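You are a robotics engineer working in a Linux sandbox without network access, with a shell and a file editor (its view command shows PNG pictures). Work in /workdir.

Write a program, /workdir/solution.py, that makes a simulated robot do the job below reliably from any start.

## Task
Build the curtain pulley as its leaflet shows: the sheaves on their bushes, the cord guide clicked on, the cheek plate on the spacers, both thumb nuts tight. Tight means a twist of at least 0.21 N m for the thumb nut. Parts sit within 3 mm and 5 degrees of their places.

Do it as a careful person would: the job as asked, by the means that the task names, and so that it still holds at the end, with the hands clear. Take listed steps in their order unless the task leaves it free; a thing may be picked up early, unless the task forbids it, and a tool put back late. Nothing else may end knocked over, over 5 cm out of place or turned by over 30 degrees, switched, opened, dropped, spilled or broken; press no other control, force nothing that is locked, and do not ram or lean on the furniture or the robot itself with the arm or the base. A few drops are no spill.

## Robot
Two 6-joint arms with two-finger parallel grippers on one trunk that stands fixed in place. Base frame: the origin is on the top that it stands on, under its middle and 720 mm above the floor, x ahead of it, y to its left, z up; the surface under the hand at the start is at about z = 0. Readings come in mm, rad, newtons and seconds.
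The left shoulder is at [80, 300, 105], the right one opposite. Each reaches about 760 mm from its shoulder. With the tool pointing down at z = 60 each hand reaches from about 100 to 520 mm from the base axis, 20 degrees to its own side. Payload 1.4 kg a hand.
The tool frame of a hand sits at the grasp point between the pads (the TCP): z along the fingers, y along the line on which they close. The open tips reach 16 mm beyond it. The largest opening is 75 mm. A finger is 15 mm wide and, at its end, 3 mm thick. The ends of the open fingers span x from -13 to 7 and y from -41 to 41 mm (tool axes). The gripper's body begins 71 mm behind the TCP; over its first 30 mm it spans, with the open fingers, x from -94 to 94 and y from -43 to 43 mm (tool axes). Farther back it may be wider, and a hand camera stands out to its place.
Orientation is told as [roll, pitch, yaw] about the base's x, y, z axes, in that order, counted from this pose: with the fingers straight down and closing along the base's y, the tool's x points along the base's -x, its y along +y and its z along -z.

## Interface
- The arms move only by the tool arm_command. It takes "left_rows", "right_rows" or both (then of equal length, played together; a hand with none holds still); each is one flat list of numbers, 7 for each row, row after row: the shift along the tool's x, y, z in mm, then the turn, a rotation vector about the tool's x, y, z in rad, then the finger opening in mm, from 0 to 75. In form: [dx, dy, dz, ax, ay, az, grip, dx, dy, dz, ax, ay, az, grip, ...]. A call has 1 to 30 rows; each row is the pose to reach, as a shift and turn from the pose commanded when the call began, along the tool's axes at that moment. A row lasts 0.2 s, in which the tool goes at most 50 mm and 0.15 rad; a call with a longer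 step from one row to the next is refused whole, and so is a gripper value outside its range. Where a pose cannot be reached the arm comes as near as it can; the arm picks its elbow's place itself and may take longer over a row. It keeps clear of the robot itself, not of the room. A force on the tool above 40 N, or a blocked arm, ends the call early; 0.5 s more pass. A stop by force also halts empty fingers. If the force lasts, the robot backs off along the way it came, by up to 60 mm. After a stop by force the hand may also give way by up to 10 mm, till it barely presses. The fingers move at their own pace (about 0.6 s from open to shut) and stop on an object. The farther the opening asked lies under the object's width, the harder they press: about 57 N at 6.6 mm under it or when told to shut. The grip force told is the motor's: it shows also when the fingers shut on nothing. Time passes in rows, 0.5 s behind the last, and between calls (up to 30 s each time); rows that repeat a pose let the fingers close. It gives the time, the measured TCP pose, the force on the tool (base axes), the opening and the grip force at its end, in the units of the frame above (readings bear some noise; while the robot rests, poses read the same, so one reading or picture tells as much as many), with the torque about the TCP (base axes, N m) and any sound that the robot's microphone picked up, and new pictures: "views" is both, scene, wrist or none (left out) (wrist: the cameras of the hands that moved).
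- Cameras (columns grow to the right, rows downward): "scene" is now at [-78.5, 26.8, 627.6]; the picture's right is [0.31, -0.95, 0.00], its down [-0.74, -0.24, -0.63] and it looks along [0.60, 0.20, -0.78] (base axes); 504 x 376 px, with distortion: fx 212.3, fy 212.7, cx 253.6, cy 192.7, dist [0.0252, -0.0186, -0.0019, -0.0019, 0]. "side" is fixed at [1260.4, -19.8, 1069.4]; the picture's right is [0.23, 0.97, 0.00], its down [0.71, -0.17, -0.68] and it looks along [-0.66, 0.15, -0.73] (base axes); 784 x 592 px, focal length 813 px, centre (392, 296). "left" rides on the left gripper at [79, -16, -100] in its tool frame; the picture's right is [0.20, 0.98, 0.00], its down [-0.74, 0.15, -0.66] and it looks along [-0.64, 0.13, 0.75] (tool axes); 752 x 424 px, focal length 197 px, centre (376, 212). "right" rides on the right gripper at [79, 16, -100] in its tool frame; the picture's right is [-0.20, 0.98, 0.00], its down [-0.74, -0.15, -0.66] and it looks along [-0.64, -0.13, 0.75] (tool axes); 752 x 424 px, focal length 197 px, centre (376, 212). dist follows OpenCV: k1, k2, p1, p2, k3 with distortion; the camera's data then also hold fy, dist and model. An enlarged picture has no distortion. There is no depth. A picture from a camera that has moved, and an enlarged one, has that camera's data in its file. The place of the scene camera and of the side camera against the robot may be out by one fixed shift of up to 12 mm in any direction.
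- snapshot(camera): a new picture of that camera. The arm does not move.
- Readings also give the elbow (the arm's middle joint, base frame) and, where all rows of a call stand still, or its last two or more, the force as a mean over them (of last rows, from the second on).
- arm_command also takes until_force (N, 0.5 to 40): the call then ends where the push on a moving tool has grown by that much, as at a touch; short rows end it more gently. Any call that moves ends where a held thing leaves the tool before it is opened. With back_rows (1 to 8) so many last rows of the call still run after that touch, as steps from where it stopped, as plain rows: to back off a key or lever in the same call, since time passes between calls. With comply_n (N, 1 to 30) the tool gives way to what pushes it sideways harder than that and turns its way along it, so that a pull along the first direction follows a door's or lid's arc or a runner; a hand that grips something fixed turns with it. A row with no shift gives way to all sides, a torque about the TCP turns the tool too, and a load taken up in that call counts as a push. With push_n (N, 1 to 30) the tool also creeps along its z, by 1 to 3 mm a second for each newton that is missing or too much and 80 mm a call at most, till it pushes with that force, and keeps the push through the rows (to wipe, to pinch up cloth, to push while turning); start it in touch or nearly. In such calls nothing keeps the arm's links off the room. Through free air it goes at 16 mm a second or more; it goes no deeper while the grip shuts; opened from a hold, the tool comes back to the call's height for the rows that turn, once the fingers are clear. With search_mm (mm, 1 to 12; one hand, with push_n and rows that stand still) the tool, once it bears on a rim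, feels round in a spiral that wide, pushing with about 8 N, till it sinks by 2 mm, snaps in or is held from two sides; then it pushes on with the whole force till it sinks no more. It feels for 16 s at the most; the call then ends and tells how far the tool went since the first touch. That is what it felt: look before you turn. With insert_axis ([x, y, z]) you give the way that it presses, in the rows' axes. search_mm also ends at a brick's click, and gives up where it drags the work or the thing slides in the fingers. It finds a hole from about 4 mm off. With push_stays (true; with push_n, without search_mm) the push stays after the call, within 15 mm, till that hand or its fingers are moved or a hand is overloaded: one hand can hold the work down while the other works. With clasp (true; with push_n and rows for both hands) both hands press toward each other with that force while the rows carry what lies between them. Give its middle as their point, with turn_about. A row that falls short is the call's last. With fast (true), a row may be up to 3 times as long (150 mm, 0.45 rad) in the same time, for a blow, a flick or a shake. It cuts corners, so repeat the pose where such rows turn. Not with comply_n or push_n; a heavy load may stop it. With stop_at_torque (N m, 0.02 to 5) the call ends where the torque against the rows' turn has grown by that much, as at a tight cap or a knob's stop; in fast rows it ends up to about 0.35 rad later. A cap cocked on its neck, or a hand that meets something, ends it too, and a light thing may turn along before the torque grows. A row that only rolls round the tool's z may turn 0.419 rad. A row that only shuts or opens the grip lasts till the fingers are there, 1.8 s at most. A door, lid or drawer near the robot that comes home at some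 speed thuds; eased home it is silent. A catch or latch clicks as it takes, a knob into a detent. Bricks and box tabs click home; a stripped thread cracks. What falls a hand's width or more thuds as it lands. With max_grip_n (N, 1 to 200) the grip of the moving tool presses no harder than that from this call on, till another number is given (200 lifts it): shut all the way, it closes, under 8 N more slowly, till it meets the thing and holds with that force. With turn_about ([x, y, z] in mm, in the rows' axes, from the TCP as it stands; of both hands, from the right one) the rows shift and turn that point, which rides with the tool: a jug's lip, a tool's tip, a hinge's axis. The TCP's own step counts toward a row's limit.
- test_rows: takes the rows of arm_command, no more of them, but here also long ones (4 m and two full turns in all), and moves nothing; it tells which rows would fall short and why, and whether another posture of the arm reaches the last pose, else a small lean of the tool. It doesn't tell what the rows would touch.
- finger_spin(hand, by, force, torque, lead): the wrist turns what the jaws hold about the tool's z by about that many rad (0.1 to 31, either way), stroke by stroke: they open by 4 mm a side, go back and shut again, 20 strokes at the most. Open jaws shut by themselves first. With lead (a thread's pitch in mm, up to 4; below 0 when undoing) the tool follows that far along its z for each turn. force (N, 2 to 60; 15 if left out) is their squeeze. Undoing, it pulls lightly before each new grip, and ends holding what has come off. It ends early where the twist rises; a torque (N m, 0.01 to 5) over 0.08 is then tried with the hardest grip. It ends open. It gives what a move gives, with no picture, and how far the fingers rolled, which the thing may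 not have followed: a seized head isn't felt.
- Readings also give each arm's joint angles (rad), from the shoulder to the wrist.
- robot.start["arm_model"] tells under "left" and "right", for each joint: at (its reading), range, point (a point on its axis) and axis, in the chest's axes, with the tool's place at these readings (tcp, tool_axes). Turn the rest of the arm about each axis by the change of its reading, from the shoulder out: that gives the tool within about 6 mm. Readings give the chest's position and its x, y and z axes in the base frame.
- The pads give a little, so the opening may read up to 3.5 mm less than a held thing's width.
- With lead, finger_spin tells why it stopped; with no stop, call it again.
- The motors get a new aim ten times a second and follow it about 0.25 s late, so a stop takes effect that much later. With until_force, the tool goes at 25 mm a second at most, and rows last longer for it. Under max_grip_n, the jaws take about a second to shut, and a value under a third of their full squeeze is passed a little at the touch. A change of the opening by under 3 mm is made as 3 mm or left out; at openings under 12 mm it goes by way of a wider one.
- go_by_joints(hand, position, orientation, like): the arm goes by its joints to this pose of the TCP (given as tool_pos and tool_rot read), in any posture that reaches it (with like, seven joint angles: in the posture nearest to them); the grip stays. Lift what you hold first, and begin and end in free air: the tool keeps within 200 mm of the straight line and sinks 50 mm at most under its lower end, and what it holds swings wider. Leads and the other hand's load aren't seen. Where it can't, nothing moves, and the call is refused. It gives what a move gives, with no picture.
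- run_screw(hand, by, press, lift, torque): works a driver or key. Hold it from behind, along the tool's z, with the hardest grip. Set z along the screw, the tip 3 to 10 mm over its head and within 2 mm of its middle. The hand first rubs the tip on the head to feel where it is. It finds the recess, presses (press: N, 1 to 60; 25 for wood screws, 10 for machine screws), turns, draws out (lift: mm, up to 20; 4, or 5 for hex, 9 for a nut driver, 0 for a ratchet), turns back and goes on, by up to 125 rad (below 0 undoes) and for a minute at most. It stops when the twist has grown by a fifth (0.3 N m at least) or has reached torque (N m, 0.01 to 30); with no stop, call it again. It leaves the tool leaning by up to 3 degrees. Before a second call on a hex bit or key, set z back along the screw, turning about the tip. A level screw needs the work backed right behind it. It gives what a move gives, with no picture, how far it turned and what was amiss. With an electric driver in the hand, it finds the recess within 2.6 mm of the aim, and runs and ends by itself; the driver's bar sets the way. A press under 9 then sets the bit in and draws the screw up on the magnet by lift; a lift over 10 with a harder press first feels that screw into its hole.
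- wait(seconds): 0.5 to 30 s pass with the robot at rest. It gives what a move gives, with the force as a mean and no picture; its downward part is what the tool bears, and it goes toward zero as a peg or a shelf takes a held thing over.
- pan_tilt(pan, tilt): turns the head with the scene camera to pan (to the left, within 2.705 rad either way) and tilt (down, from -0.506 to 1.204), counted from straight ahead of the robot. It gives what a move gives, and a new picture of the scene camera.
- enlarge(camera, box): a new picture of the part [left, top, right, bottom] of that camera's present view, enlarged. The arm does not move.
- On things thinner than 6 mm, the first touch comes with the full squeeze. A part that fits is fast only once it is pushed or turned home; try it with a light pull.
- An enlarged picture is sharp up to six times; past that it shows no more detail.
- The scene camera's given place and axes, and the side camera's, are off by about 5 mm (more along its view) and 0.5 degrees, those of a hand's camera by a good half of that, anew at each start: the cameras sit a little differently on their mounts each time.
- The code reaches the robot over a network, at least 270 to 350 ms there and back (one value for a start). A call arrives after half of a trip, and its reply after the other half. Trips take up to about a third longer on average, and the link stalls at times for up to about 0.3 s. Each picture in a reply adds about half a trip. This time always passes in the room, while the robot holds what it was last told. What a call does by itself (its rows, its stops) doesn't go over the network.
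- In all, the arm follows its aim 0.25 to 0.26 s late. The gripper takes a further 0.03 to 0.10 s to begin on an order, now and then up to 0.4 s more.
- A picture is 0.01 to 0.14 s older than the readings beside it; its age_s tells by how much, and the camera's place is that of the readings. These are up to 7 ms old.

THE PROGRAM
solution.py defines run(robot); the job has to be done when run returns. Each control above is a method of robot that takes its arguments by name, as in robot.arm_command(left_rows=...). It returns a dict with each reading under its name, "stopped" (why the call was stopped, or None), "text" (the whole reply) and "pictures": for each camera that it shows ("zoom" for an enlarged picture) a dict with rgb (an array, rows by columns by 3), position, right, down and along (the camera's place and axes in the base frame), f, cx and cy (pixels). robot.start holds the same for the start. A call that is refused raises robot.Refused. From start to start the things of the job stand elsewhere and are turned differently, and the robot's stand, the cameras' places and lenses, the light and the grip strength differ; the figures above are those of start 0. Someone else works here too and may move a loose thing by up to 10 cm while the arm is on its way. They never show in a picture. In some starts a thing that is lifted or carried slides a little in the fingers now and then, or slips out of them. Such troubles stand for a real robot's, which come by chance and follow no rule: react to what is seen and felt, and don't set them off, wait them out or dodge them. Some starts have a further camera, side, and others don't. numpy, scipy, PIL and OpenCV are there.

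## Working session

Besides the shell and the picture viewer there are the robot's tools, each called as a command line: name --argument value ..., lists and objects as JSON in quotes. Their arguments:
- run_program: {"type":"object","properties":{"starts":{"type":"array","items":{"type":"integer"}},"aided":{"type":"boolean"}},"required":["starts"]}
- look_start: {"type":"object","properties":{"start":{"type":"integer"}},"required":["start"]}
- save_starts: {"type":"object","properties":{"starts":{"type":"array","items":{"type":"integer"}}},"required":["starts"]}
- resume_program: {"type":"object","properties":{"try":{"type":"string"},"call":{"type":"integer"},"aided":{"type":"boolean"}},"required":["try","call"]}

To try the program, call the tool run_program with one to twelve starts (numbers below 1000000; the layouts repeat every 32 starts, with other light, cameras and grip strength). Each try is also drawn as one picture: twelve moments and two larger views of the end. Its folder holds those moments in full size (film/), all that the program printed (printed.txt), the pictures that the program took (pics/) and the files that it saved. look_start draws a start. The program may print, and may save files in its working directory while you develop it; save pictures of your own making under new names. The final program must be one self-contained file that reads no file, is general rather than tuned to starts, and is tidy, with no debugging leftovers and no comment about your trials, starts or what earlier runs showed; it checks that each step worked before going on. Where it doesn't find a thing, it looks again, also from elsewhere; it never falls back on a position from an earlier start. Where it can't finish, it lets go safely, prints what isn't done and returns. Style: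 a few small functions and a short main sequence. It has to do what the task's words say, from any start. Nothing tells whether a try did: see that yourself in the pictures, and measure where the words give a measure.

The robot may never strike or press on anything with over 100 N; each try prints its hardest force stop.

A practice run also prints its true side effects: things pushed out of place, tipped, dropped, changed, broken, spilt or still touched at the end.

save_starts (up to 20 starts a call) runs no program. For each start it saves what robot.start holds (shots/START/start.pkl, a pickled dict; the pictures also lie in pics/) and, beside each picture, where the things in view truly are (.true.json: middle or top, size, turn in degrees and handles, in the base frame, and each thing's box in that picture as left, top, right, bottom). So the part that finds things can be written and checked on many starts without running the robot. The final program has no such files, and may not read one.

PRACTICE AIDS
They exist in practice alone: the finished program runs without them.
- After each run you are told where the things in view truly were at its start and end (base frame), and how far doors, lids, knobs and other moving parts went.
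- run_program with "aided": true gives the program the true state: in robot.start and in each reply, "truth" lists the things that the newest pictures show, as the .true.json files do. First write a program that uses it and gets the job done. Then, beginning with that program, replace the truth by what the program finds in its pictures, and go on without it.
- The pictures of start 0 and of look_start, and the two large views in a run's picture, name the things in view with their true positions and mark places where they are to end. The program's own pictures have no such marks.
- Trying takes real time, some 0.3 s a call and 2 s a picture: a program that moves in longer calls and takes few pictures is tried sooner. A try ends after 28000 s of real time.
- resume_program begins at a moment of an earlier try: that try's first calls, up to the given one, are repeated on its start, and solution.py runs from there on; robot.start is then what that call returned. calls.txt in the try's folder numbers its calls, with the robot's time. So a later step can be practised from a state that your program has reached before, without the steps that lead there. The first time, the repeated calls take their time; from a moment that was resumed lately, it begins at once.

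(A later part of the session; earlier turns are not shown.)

run_program --starts '[73,105,137,169,99,131,259,64,86,127]'

```text
start 73: the program ran to its end; ended at 922 s after 519 calls; force stops 0; side effects: none; picture: runs/054_start73/film.png
truly, at the start (base frame, mm): bronze bush middle [293.0, -10.0, 12.0], turned -24.0 degrees; red sheave wheel middle [95.0, 62.0, 9.0], turned 63.0 degrees; spacer sleeve middle [438.0, 406.0, 12.0], turned -173.0 degrees; bronze bush middle [203.0, 278.0, 12.0], turned 45.0 degrees; white sheave wheel middle [306.0, 368.0, 9.0], turned -144.0 degrees; spacer sleeve middle [744.0, 159.0, 12.0], turned -18.0 degrees; cheek plate middle [612.0, 303.0, 19.0], turned -113.0 degrees; thumb nut middle [470.0, 81.0, 9.0], turned -149.0 degrees; thumb nut middle [111.0, 180.0, 9.0], turned 122.0 degrees; cord guide middle [246.0, 195.0, 9.0], turned -147.0 degrees; pulley frame middle [374.0, 149.0, 29.0], turned -135.0 degrees; batten rest middle [612.0, 303.0, 8.0], turned -113.0 degrees; curtain pulley leaflet middle [597.0, -42.0, 133.0], turned -134.0 degrees; pinspot leaflet middle [832.0, -309.0, 133.0], turned 45.0 degrees
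truly, at the end (base frame, mm): bronze bush middle [555.0, 295.0, 30.0], turned 12.0 degrees; red sheave wheel middle [555.0, 295.0, 31.0], turned 177.0 degrees; spacer sleeve middle [586.0, 335.0, 30.0], turned -156.0 degrees; bronze bush middle [504.0, 231.0, 30.0], turned -23.0 degrees; white sheave wheel middle [504.0, 231.0, 30.0], turned -151.0 degrees; spacer sleeve middle [744.0, 159.0, 12.0], turned -18.0 degrees; cheek plate middle [570.0, 401.0, 19.0], turned -180.0 degrees; thumb nut middle [493.0, 38.0, 9.0], turned -160.0 degrees; thumb nut middle [111.0, 180.0, 9.0], turned 122.0 degrees; cord guide middle [246.0, 195.0, 9.0], turned -147.0 degrees
Trouble: the left arm was stopped: stopped in row 13 (left hand): the held thing left the tool; the commanded pose is now the measured one.
Trouble: the right hand finds no place to look at the frame from.
Trouble: the right hand finds no place to look at the frame from.
Trouble: the right hand's camera did not make out the frame.
Trouble: the right hand finds no place to look at the frame from.
Trouble: the right hand finds no place to look at the frame from.
Trouble: the right hand finds no place to look at the frame from.
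Stopped: the spacer could not be fitted. Not done: spacer, cord guide, cheek plate, thumb nut, thumb nut.

start 105: the program ran to its end; ended at 1026 s after 741 calls; force stops 0; side effects: none; picture: runs/054_start105/film.png
truly, at the start (base frame, mm): bronze bush middle [293.0, -10.0, 12.0], turned -24.0 degrees; red sheave wheel middle [95.0, 62.0, 9.0], turned 63.0 degrees; spacer sleeve middle [438.0, 406.0, 12.0], turned -173.0 degrees; bronze bush middle [203.0, 278.0, 12.0], turned 45.0 degrees; white sheave wheel middle [306.0, 368.0, 9.0], turned -144.0 degrees; spacer sleeve middle [744.0, 159.0, 12.0], turned -18.0 degrees; cheek plate middle [612.0, 303.0, 19.0], turned -113.0 degrees; thumb nut middle [470.0, 81.0, 9.0], turned -149.0 degrees; thumb nut middle [111.0, 180.0, 9.0], turned 122.0 degrees; cord guide middle [246.0, 195.0, 9.0], turned -147.0 degrees; pulley frame middle [374.0, 149.0, 29.0], turned -135.0 degrees; batten rest middle [612.0, 303.0, 8.0], turned -113.0 degrees; curtain pulley leaflet middle [597.0, -42.0, 133.0], turned -134.0 degrees; pinspot leaflet middle [832.0, -309.0, 133.0], turned 45.0 degrees
truly, at the end (base frame, mm): bronze bush middle [476.0, 566.0, 31.0], turned 51.0 degrees; red sheave wheel middle [476.0, 566.0, 32.0], turned -118.0 degrees; spacer sleeve middle [475.0, 617.0, 31.0], turned -129.0 degrees; bronze bush middle [476.0, 485.0, 31.0], turned 89.0 degrees; white sheave wheel middle [476.0, 486.0, 32.0], turned -136.0 degrees; spacer sleeve middle [744.0, 159.0, 12.0], turned -18.0 degrees; cheek plate middle [589.0, 467.0, 30.0], turned 139.0 degrees; thumb nut middle [492.0, 40.0, 9.0], turned 171.0 degrees; thumb nut middle [111.0, 180.0, 9.0], turned 122.0 degrees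; cord guide middle [246.0, 195.0, 9.0], turned -147.0 degrees
Trouble: the left arm was stopped: stopped in row 25 (left hand): the held thing left the tool; the commanded pose is now the measured one.
Trouble: the frame is not to be seen.
Trouble: the frame is not to be seen.
Trouble: the frame is not to be seen.
Trouble: the frame is not to be seen.
Trouble: the frame is not to be seen.
Trouble: the frame is not to be seen.
Stopped: the spacer could not be fitted. Not done: spacer, cord guide, cheek plate, thumb nut, thumb nut.

start 137: the program ran to its end; ended at 709 s after 397 calls; force stops 0; side effects: cp frame tipped; cp frame is still touched; picture: runs/054_start137/film.png
truly, at the start (base frame, mm): bronze bush middle [293.0, -10.0, 12.0], turned -24.0 degrees; red sheave wheel middle [95.0, 62.0, 9.0], turned 63.0 degrees; spacer sleeve middle [438.0, 406.0, 12.0], turned -173.0 degrees; bronze bush middle [203.0, 278.0, 12.0], turned 45.0 degrees; white sheave wheel middle [306.0, 368.0, 9.0], turned -144.0 degrees; spacer sleeve middle [744.0, 159.0, 12.0], turned -18.0 degrees; cheek plate middle [612.0, 303.0, 19.0], turned -113.0 degrees; thumb nut middle [470.0, 81.0, 9.0], turned -149.0 degrees; thumb nut middle [111.0, 180.0, 9.0], turned 122.0 degrees; cord guide middle [246.0, 195.0, 9.0], turned -147.0 degrees; pulley frame middle [374.0, 149.0, 29.0], turned -135.0 degrees; batten rest middle [612.0, 303.0, 8.0], turned -113.0 degrees; curtain pulley leaflet middle [597.0, -42.0, 133.0], turned -134.0 degrees; pinspot leaflet middle [832.0, -309.0, 133.0], turned 45.0 degrees
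truly, at the end (base frame, mm): bronze bush middle [-9.0, 732.0, 158.0], turned 32.0 degrees; red sheave wheel middle [-9.0, 732.0, 158.0], turned -159.0 degrees; spacer sleeve middle [-5.0, 756.0, 203.0], turned -139.0 degrees; bronze bush middle [-17.0, 693.0, 86.0], turned 18.0 degrees; white sheave wheel middle [-17.0, 693.0, 86.0], turned -85.0 degrees; spacer sleeve middle [744.0, 159.0, 12.0], turned -18.0 degrees; cheek plate middle [627.0, 446.0, 16.0], turned 163.0 degrees; thumb nut middle [491.0, 36.0, 9.0], turned 179.0 degrees; thumb nut middle [111.0, 180.0, 9.0], turned 122.0 degrees; cord guide middle [246.0, 195.0, 9.0], turned -147.0 degrees; pulley frame middle [-13.0, 705.0, 127.0], turned -101.0 degrees
Trouble: the red sheave did not go on.
Trouble: the left arm was stopped: stopped in row 10 (left hand): the arm was blocked; the commanded pose is now the measured one.
Trouble: no free way for the arm.
Trouble: no free way for the arm.
Trouble: no free way for the arm.
Trouble: no free way for the arm.
Trouble: no free way for the arm.
Trouble: no free way for the arm.
Stopped: the spacer could not be fitted. Not done: spacer, cord guide, cheek plate, thumb nut, thumb nut.

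start 169: the program ran to its end; ended at 941 s after 645 calls; force stops 0; side effects: none; picture: runs/054_start169/film.png
truly, at the start (base frame, mm): bronze bush middle [293.0, -10.0, 12.0], turned -24.0 degrees; red sheave wheel middle [95.0, 62.0, 9.0], turned 63.0 degrees; spacer sleeve middle [438.0, 406.0, 12.0], turned -173.0 degrees; bronze bush middle [203.0, 278.0, 12.0], turned 45.0 degrees; white sheave wheel middle [306.0, 368.0, 9.0], turned -144.0 degrees; spacer sleeve middle [744.0, 159.0, 12.0], turned -18.0 degrees; cheek plate middle [612.0, 303.0, 19.0], turned -113.0 degrees; thumb nut middle [470.0, 81.0, 9.0], turned -149.0 degrees; thumb nut middle [111.0, 180.0, 9.0], turned 122.0 degrees; cord guide middle [246.0, 195.0, 9.0], turned -147.0 degrees; pulley frame middle [374.0, 149.0, 29.0], turned -135.0 degrees; batten rest middle [612.0, 303.0, 8.0], turned -113.0 degrees; curtain pulley leaflet middle [597.0, -42.0, 133.0], turned -134.0 degrees; pinspot leaflet middle [832.0, -309.0, 133.0], turned 45.0 degrees
truly, at the end (base frame, mm): bronze bush middle [488.0, 547.0, 24.0], turned 60.0 degrees; red sheave wheel middle [488.0, 547.0, 24.0], turned -147.0 degrees; spacer sleeve middle [489.0, 598.0, 24.0], turned -121.0 degrees; bronze bush middle [484.0, 465.0, 24.0], turned 85.0 degrees; white sheave wheel middle [485.0, 465.0, 24.0], turned -133.0 degrees; spacer sleeve middle [744.0, 159.0, 12.0], turned -18.0 degrees; cheek plate middle [616.0, 483.0, 14.0], turned 177.0 degrees; thumb nut middle [492.0, 40.0, 9.0], turned 172.0 degrees; thumb nut middle [111.0, 180.0, 9.0], turned 122.0 degrees; cord guide middle [246.0, 195.0, 9.0], turned -147.0 degrees
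Trouble: the left arm was stopped: stopped in row 24 (left hand): the held thing left the tool; the commanded pose is now the measured one.
Trouble: the frame is not to be seen.
Trouble: the frame is not to be seen.
Trouble: the frame is not to be seen.
Trouble: the frame is not to be seen.
Trouble: the frame is not to be seen.
Trouble: the frame is not to be seen.
Stopped: the spacer could not be fitted. Not done: spacer, cord guide, cheek plate, thumb nut, thumb nut.

start 99: the program ran to its end; ended at 1756 s after 1051 calls; force stops 0; side effects: none; picture: runs/054_start99/film.png
truly, at the start (base frame, mm): bronze bush middle [616.0, 40.0, 12.0], turned -144.0 degrees; red sheave wheel middle [304.0, -21.0, 9.0], turned -173.0 degrees; spacer sleeve middle [351.0, 62.0, 12.0], turned 28.0 degrees; bronze bush middle [281.0, 81.0, 12.0], turned -118.0 degrees; white sheave wheel middle [410.0, 95.0, 9.0], turned 88.0 degrees; spacer sleeve middle [749.0, -262.0, 12.0], turned 76.0 degrees; cheek plate middle [721.0, -57.0, 19.0], turned -175.0 degrees; thumb nut middle [488.0, -198.0, 9.0], turned 17.0 degrees; thumb nut middle [233.0, -76.0, 9.0], turned 89.0 degrees; cord guide middle [182.0, -142.0, 9.0], turned 171.0 degrees; curtain pulley leaflet middle [455.0, -349.0, 133.0], turned -176.0 degrees; pulley frame middle [470.0, -59.0, 29.0], turned -180.0 degrees; batten rest middle [721.0, -57.0, 8.0], turned -175.0 degrees
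truly, at the end (base frame, mm): bronze bush middle [429.0, -60.0, 20.0], turned 60.0 degrees; red sheave wheel middle [512.0, -59.0, 21.0], turned 171.0 degrees; spacer sleeve middle [561.0, -60.0, 20.0], turned -20.0 degrees; bronze bush middle [511.0, -60.0, 20.0], turned -147.0 degrees; white sheave wheel middle [430.0, -61.0, 20.0], turned 73.0 degrees; spacer sleeve middle [378.0, -60.0, 20.0], turned 84.0 degrees; cheek plate middle [469.0, -60.0, 35.0], turned -180.0 degrees; thumb nut middle [562.0, -60.0, 47.0], turned 12.0 degrees; thumb nut middle [378.0, -60.0, 47.0], turned 43.0 degrees; cord guide middle [470.0, -7.0, 19.0], turned 180.0 degrees
Trouble: the cheek plate is not where it was.
The pulley is built.

start 131: the program ran to its end; ended at 2314 s after 1184 calls; force stops 0; side effects: none; picture: runs/054_start131/film.png
truly, at the start (base frame, mm): bronze bush middle [616.0, 40.0, 12.0], turned -144.0 degrees; red sheave wheel middle [304.0, -21.0, 9.0], turned -173.0 degrees; spacer sleeve middle [351.0, 62.0, 12.0], turned 28.0 degrees; bronze bush middle [281.0, 81.0, 12.0], turned -118.0 degrees; white sheave wheel middle [410.0, 95.0, 9.0], turned 88.0 degrees; spacer sleeve middle [749.0, -262.0, 12.0], turned 76.0 degrees; cheek plate middle [721.0, -57.0, 19.0], turned -175.0 degrees; thumb nut middle [488.0, -198.0, 9.0], turned 17.0 degrees; thumb nut middle [233.0, -76.0, 9.0], turned 89.0 degrees; cord guide middle [182.0, -142.0, 9.0], turned 171.0 degrees; curtain pulley leaflet middle [455.0, -349.0, 133.0], turned -176.0 degrees; pulley frame middle [470.0, -59.0, 29.0], turned -180.0 degrees; batten rest middle [721.0, -57.0, 8.0], turned -175.0 degrees
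truly, at the end (base frame, mm): bronze bush middle [429.0, -60.0, 20.0], turned 71.0 degrees; red sheave wheel middle [512.0, -59.0, 21.0], turned 172.0 degrees; spacer sleeve middle [562.0, -59.0, 20.0], turned -24.0 degrees; bronze bush middle [511.0, -60.0, 20.0], turned -145.0 degrees; white sheave wheel middle [429.0, -61.0, 20.0], turned 72.0 degrees; spacer sleeve middle [379.0, -60.0, 20.0], turned 83.0 degrees; cheek plate middle [547.0, -64.0, 58.0], turned -180.0 degrees; thumb nut middle [488.0, -198.0, 9.0], turned 17.0 degrees; thumb nut middle [233.0, -76.0, 9.0], turned 89.0 degrees; cord guide middle [470.0, -7.0, 19.0], turned 180.0 degrees
Trouble: the cheek plate is not seen in the hand.
Trouble: the cheek plate is not seen on its pins.
Trouble: no cheek plate is to be found.
Trouble: no cheek plate is to be found.
Trouble: no cheek plate is to be found.
Trouble: no cheek plate is to be found.
Trouble: no cheek plate is to be found.
Stopped: the cheek plate could not be fitted. Not done: cheek plate, thumb nut, thumb nut.

start 259: the program ran to its end; ended at 1089 s after 556 calls; force stops 0; side effects: none; picture: runs/054_start259/film.png
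truly, at the start (base frame, mm): bronze bush middle [616.0, 40.0, 12.0], turned -144.0 degrees; red sheave wheel middle [304.0, -21.0, 9.0], turned -173.0 degrees; spacer sleeve middle [351.0, 62.0, 12.0], turned 28.0 degrees; bronze bush middle [281.0, 81.0, 12.0], turned -118.0 degrees; white sheave wheel middle [410.0, 95.0, 9.0], turned 88.0 degrees; spacer sleeve middle [749.0, -262.0, 12.0], turned 76.0 degrees; cheek plate middle [721.0, -57.0, 19.0], turned -175.0 degrees; thumb nut middle [488.0, -198.0, 9.0], turned 17.0 degrees; thumb nut middle [233.0, -76.0, 9.0], turned 89.0 degrees; cord guide middle [182.0, -142.0, 9.0], turned 171.0 degrees; curtain pulley leaflet middle [455.0, -349.0, 133.0], turned -176.0 degrees; pinspot leaflet middle [470.0, -706.0, 133.0], turned 0.0 degrees; pulley frame middle [470.0, -59.0, 29.0], turned -180.0 degrees
truly, at the end (base frame, mm): bronze bush middle [730.0, 3.0, 12.0], turned -67.0 degrees; red sheave wheel middle [304.0, -21.0, 9.0], turned -173.0 degrees; spacer sleeve middle [351.0, 62.0, 12.0], turned 28.0 degrees; bronze bush middle [511.0, -60.0, 20.0], turned -143.0 degrees; white sheave wheel middle [410.0, 95.0, 9.0], turned 88.0 degrees; spacer sleeve middle [749.0, -262.0, 12.0], turned 76.0 degrees; cheek plate middle [721.0, -57.0, 19.0], turned -175.0 degrees; thumb nut middle [488.0, -198.0, 9.0], turned 17.0 degrees; thumb nut middle [233.0, -76.0, 9.0], turned 89.0 degrees; cord guide middle [182.0, -142.0, 9.0], turned 171.0 degrees
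Trouble: the bush is not in the hand.
Trouble: no hand can bring the bush to its seat.
Trouble: no hand can bring the bush to its seat.
Trouble: no hand can bring the bush to its seat.
Trouble: no hand can bring the bush to its seat.
Trouble: no bush is to be found.
Trouble: no bush is to be found.
Stopped: the bush could not be fitted. Not done: bush, red sheave, white sheave, spacer, spacer, cord guide, cheek plate, thumb nut, thumb nut.

start 64: the program ran to its end; ended at 1804 s after 1082 calls; force stops 0; side effects: none; picture: runs/054_start64/film.png
truly, at the start (base frame, mm): bronze bush middle [317.0, -125.0, 12.0], turned -137.0 degrees; red sheave wheel middle [146.0, 244.0, 9.0], turned -88.0 degrees; spacer sleeve middle [230.0, 284.0, 12.0], turned -103.0 degrees; bronze bush middle [274.0, 15.0, 12.0], turned -52.0 degrees; white sheave wheel middle [560.0, 341.0, 9.0], turned 157.0 degrees; spacer sleeve middle [519.0, 101.0, 12.0], turned -141.0 degrees; cheek plate middle [664.0, 252.0, 19.0], turned -137.0 degrees; thumb nut middle [416.0, 346.0, 9.0], turned -106.0 degrees; thumb nut middle [193.0, 42.0, 9.0], turned 94.0 degrees; cord guide middle [149.0, -48.0, 9.0], turned -129.0 degrees; pulley frame middle [374.0, 149.0, 29.0], turned -135.0 degrees; batten rest middle [664.0, 252.0, 8.0], turned -137.0 degrees; curtain pulley leaflet middle [650.0, 9.0, 133.0], turned -139.0 degrees; pinspot leaflet middle [832.0, -309.0, 133.0], turned 45.0 degrees
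truly, at the end (base frame, mm): bronze bush middle [346.0, 120.0, 20.0], turned -99.0 degrees; red sheave wheel middle [402.0, 178.0, 21.0], turned -71.0 degrees; spacer sleeve middle [439.0, 214.0, 20.0], turned -103.0 degrees; bronze bush middle [403.0, 178.0, 20.0], turned -101.0 degrees; white sheave wheel middle [345.0, 119.0, 20.0], turned 140.0 degrees; spacer sleeve middle [309.0, 83.0, 20.0], turned -82.0 degrees; cheek plate middle [374.0, 148.0, 35.0], turned -135.0 degrees; thumb nut middle [439.0, 214.0, 47.0], turned -140.0 degrees; thumb nut middle [309.0, 84.0, 47.0], turned 60.0 degrees; cord guide middle [337.0, 186.0, 19.0], turned 45.0 degrees
Trouble: the left arm was stopped: stopped in row 1 (left hand): the held thing left the tool; the commanded pose is now the measured one.
Trouble: the bush is not where it was.
Trouble: the red sheave is not in the hand.
Trouble: the cord guide is not where it was.
The pulley is built.

start 86: the program ran to its end; ended at 1593 s after 920 calls; force stops 0; side effects: none; picture: runs/054_start86/film.png
truly, at the start (base frame, mm): bronze bush middle [357.0, 300.0, 12.0], turned 166.0 degrees; red sheave wheel middle [339.0, -169.0, 9.0], turned -13.0 degrees; spacer sleeve middle [466.0, 316.0, 12.0], turned -140.0 degrees; bronze bush middle [215.0, -128.0, 12.0], turned -108.0 degrees; white sheave wheel middle [201.0, 173.0, 9.0], turned 168.0 degrees; spacer sleeve middle [724.0, 272.0, 12.0], turned -79.0 degrees; cheek plate middle [614.0, 345.0, 19.0], turned -121.0 degrees; thumb nut middle [388.0, 441.0, 9.0], turned -56.0 degrees; thumb nut middle [103.0, -108.0, 9.0], turned -155.0 degrees; cord guide middle [140.0, 38.0, 9.0], turned -67.0 degrees; pulley frame middle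 [374.0, 149.0, 29.0], turned -135.0 degrees; batten rest middle [614.0, 345.0, 8.0], turned -121.0 degrees; curtain pulley leaflet middle [579.0, 4.0, 133.0], turned -136.0 degrees; pinspot leaflet middle [832.0, -309.0, 133.0], turned 45.0 degrees
truly, at the end (base frame, mm): bronze bush middle [404.0, 178.0, 20.0], turned 136.0 degrees; red sheave wheel middle [405.0, 178.0, 21.0], turned 46.0 degrees; spacer sleeve middle [440.0, 214.0, 20.0], turned -94.0 degrees; bronze bush middle [345.0, 120.0, 20.0], turned -66.0 degrees; white sheave wheel middle [345.0, 120.0, 20.0], turned -163.0 degrees; spacer sleeve middle [309.0, 83.0, 20.0], turned 158.0 degrees; cheek plate middle [374.0, 148.0, 35.0], turned -135.0 degrees; thumb nut middle [439.0, 214.0, 47.0], turned -103.0 degrees; thumb nut middle [309.0, 84.0, 47.0], turned 142.0 degrees; cord guide middle [337.0, 186.0, 19.0], turned 45.0 degrees
The pulley is built.

start 127: the program ran to its end; ended at 1593 s after 923 calls; force stops 0; side effects: none; picture: runs/054_start127/film.png
truly, at the start (base frame, mm): bronze bush middle [135.0, -42.0, 12.0], turned 19.0 degrees; red sheave wheel middle [78.0, 49.0, 9.0], turned 139.0 degrees; spacer sleeve middle [446.0, 250.0, 12.0], turned -29.0 degrees; bronze bush middle [42.0, -117.0, 12.0], turned -3.0 degrees; white sheave wheel middle [232.0, 217.0, 9.0], turned -142.0 degrees; spacer sleeve middle [305.0, 310.0, 12.0], turned -161.0 degrees; cheek plate middle [585.0, 226.0, 19.0], turned -145.0 degrees; thumb nut middle [679.0, 149.0, 9.0], turned -154.0 degrees; thumb nut middle [262.0, -98.0, 9.0], turned 100.0 degrees; cord guide middle [173.0, -156.0, 9.0], turned -137.0 degrees; batten rest middle [585.0, 226.0, 8.0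], turned -145.0 degrees; pulley frame middle [303.0, 78.0, 29.0], turned -135.0 degrees; curtain pulley leaflet middle [522.0, -68.0, 133.0], turned -137.0 degrees; pinspot leaflet middle [761.0, -379.0, 133.0], turned 45.0 degrees
truly, at the end (base frame, mm): bronze bush middle [333.0, 107.0, 20.0], turned 49.0 degrees; red sheave wheel middle [333.0, 107.0, 20.0], turned -125.0 degrees; spacer sleeve middle [239.0, 13.0, 20.0], turned -105.0 degrees; bronze bush middle [275.0, 49.0, 20.0], turned 147.0 degrees; white sheave wheel middle [274.0, 49.0, 20.0], turned -141.0 degrees; spacer sleeve middle [369.0, 144.0, 20.0], turned -132.0 degrees; cheek plate middle [304.0, 77.0, 35.0], turned -135.0 degrees; thumb nut middle [734.0, 80.0, 9.0], turned 21.0 degrees; thumb nut middle [369.0, 143.0, 47.0], turned 122.0 degrees; cord guide middle [266.0, 115.0, 19.0], turned 45.0 degrees
Trouble: the thumb nut is not in the hand.
Trouble: the thumb nut is not in the hand.
Trouble: no hand can bring the thumb nut to its seat.
Trouble: no hand can bring the thumb nut to its seat.
Trouble: no hand can bring the thumb nut to its seat.
Trouble: no hand can bring the thumb nut to its seat.
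Trouble: no hand can bring the thumb nut to its seat.
Stopped: the thumb nut could not be fitted. Not done: thumb nut.
```

```bash
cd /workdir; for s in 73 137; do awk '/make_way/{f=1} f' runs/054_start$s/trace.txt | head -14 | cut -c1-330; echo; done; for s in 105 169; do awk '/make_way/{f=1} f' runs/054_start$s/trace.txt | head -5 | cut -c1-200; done
```

```text
 600.8 make_way  -1.0
 609.3    grip 7.0 59.9
 617.4    STOPPED stopped in row 2 (left hand): the arm was blocked; the commanded pose 
 617.4    move [615.8 136.2  34. ] off [ 14.9 -10.3  18.3] [-2.8 -3.9 -1.4] F [ 1.5 -1.2  0.3] gap 7.3
 619.2    STOPPED stopped in row 4 (left hand): the force on the tool changed by as much
 619.2    move [660.8  92.2  34. ] off [-30.3  31.   18.7] [ 0.2 -0.8  0.2] F [-0.8  0.7 -1.3] gap 7.3
 620.6    move [587.8 136.2  69. ] off [  8.8   2.5 -15.8] [-0.8 -0.9  0. ] F [11.1 -1.5  0.1] gap 7.0
 624.2    STOPPED stopped in row 13 (left hand): the held thing left the tool; the comma
 624.2 !! Trouble: the left arm was stopped: stopped in row 13 (left hand): the held thing left the tool; the commanded pose is now the measured one.
 630.2 survey 
 670.2 found [('spa', 0, 741, 158, 12), ('nut', 0, 490, 38, 9), ('nut', 0, 108, 180, 9), ('pla', 0, 568, 401, 19), ('gui', 1, 243, 195, 9)] frame [538.26 267.74] leaflet [621.63 -83.12] -144.3 MISSING []
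 670.2   survey ->  cpu 38
 670.2 tune  right
 690.7 !! Trouble: the right hand finds no place to look at the frame from.

 680.3 make_way  -1.0
 688.9    grip 7.3 60.3
 695.6    STOPPED stopped in row 2 (left hand): the arm was blocked; the commanded pose 
 695.6    move [624.2 133.6  34. ] off [ 14.7 -10.   19.8] [-0.9 -3.7 -1. ] F [ 3.1 -0.6  0.1] gap 7.3
 697.4    STOPPED stopped in row 4 (left hand): the force on the tool changed by as much
 697.4    move [669.7  89.9  34. ] off [-31.   30.8  19.9] [-0.1 -1.1  0.9] F [ 2.7 -0.9  1. ] gap 7.3
 698.9    move [596.3 133.6  69. ] off [  9.7   0.1 -14.8] [-0.4 -1.5 -0. ] F [12.  -3.   0.4] gap 7.3
 709.0    STOPPED stopped in row 10 (left hand): the arm was blocked; the commanded pose
 709.0    TEXT left hand out of reach, approached as far as the arm can: row 9 (row 9: joint 4 at its end (1 is at the shoulder); short by 36.0 mm and 0.07 rad)
 709.0 !! Trouble: the left arm was stopped: stopped in row 10 (left hand): the arm was blocked; the commanded pose is now the measured one.
 709.0 !! Trouble: no free way for the arm.
 709.0 !! Trouble: no free way for the arm.
 709.0 !! Trouble: no free way for the arm.
 709.0 !! Trouble: no free way for the arm.

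 622.2 make_way  -1.0
 630.9    grip 7.0 60.2
 639.5    move [604.3 132.6  34. ] off [11.3 -8.8 17.3] [-1.8 -3.6 -0.6] F [-1.4 -7.3 11.2] gap 7.4
 640.9    STOPPED stopped in row 2 (left hand): the force on the tool changed by as much
 640.9    move [649.9  89.   34. ] off [-33.8  32.7  18.8] [-1.1 -3.3 -1.2] F [0.9 1.3 0.1] gap 7.4
 563.2 make_way  -1.0
 571.8    grip 7.3 60.0
 578.6    STOPPED stopped in row 2 (left hand): the arm was blocked; the commanded pose 
 578.6    move [612.5 138.6  34. ] off [ 18.9 -11.7  21.2] [-2.3 -4.9 -1.6] F [ 2.5 -2.4 -0.4] gap 7.5
 580.6    STOPPED stopped in row 4 (left hand): the force on the tool changed by as much
```

View /workdir/runs/054_start137/film.png

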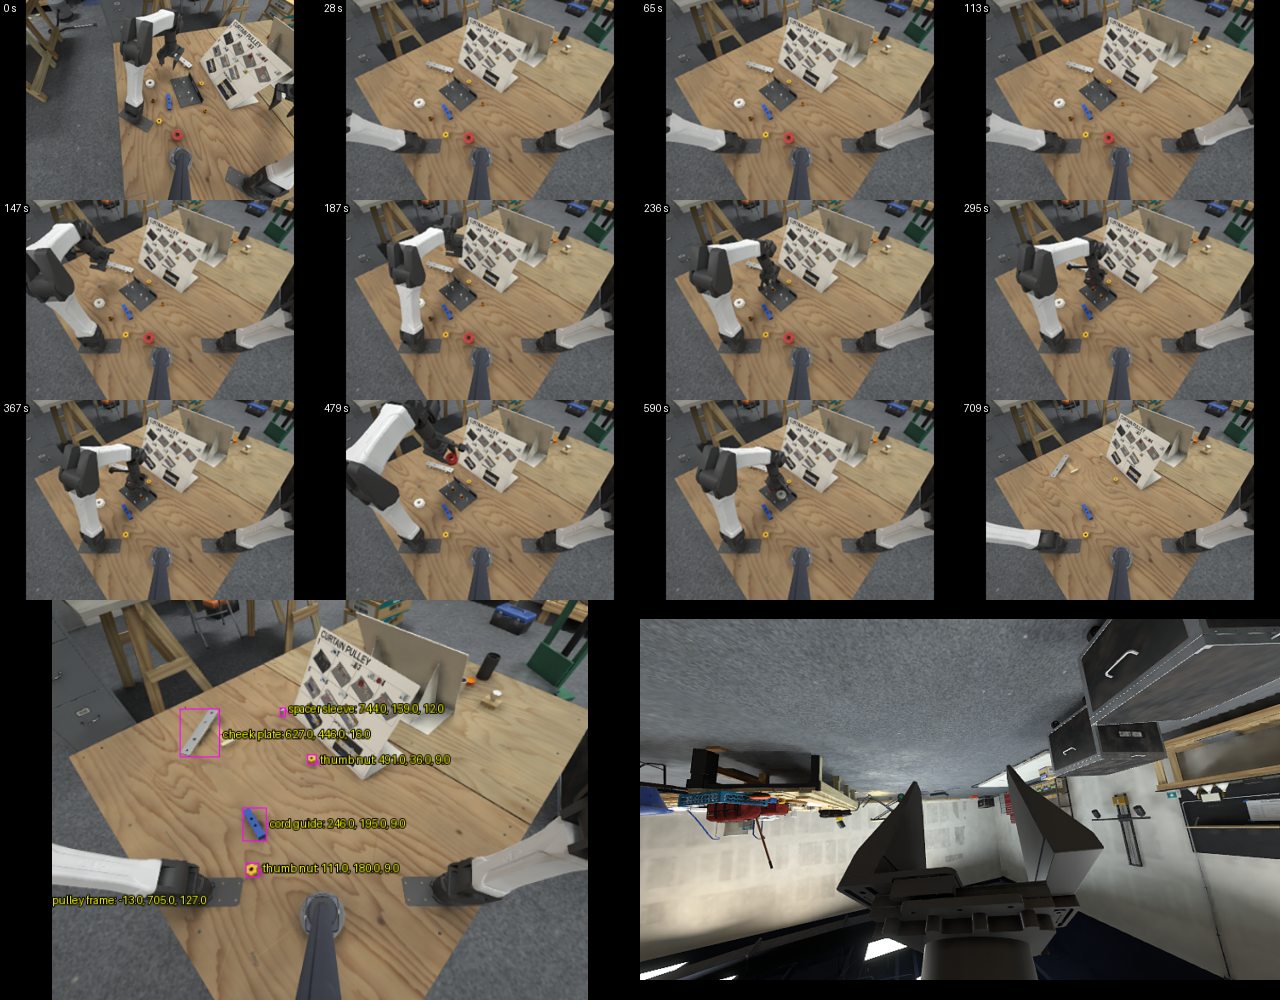

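```bash
cd /workdir; ls; wc -l src/*
```

```text
dev
pics
runs
shots
solution.py
src
src_031
src_033
src_034
src_040
src_051
src_052
src_053
src_old
start0
    65 src/a_base.py
    36 src/b_kin.py
   228 src/c_vision.py
    93 src/d_things.py
   162 src/e_find.py
   138 src/f_arm.py
   229 src/g_plan.py
   203 src/h_work.py
   359 src/i_hands.py
    67 src/w_main.py
    28 src/x_collect.py
    36 src/x_collect2.py
    21 src/x_collect3.py
    44 src/x_devarm.py
    10 src/x_far.py
    22 src/x_jit.py
   133 src/x_log.py
    21 src/x_main1.py
    32 src/x_main2.py
    19 src/x_probe.py
    21 src/x_stiff.py
    21 src/x_survey.py
    38 src/x_t1.py
    26 src/x_t2.py
    28 src/x_t3.py
    23 src/x_t4.py
  2103 total
```

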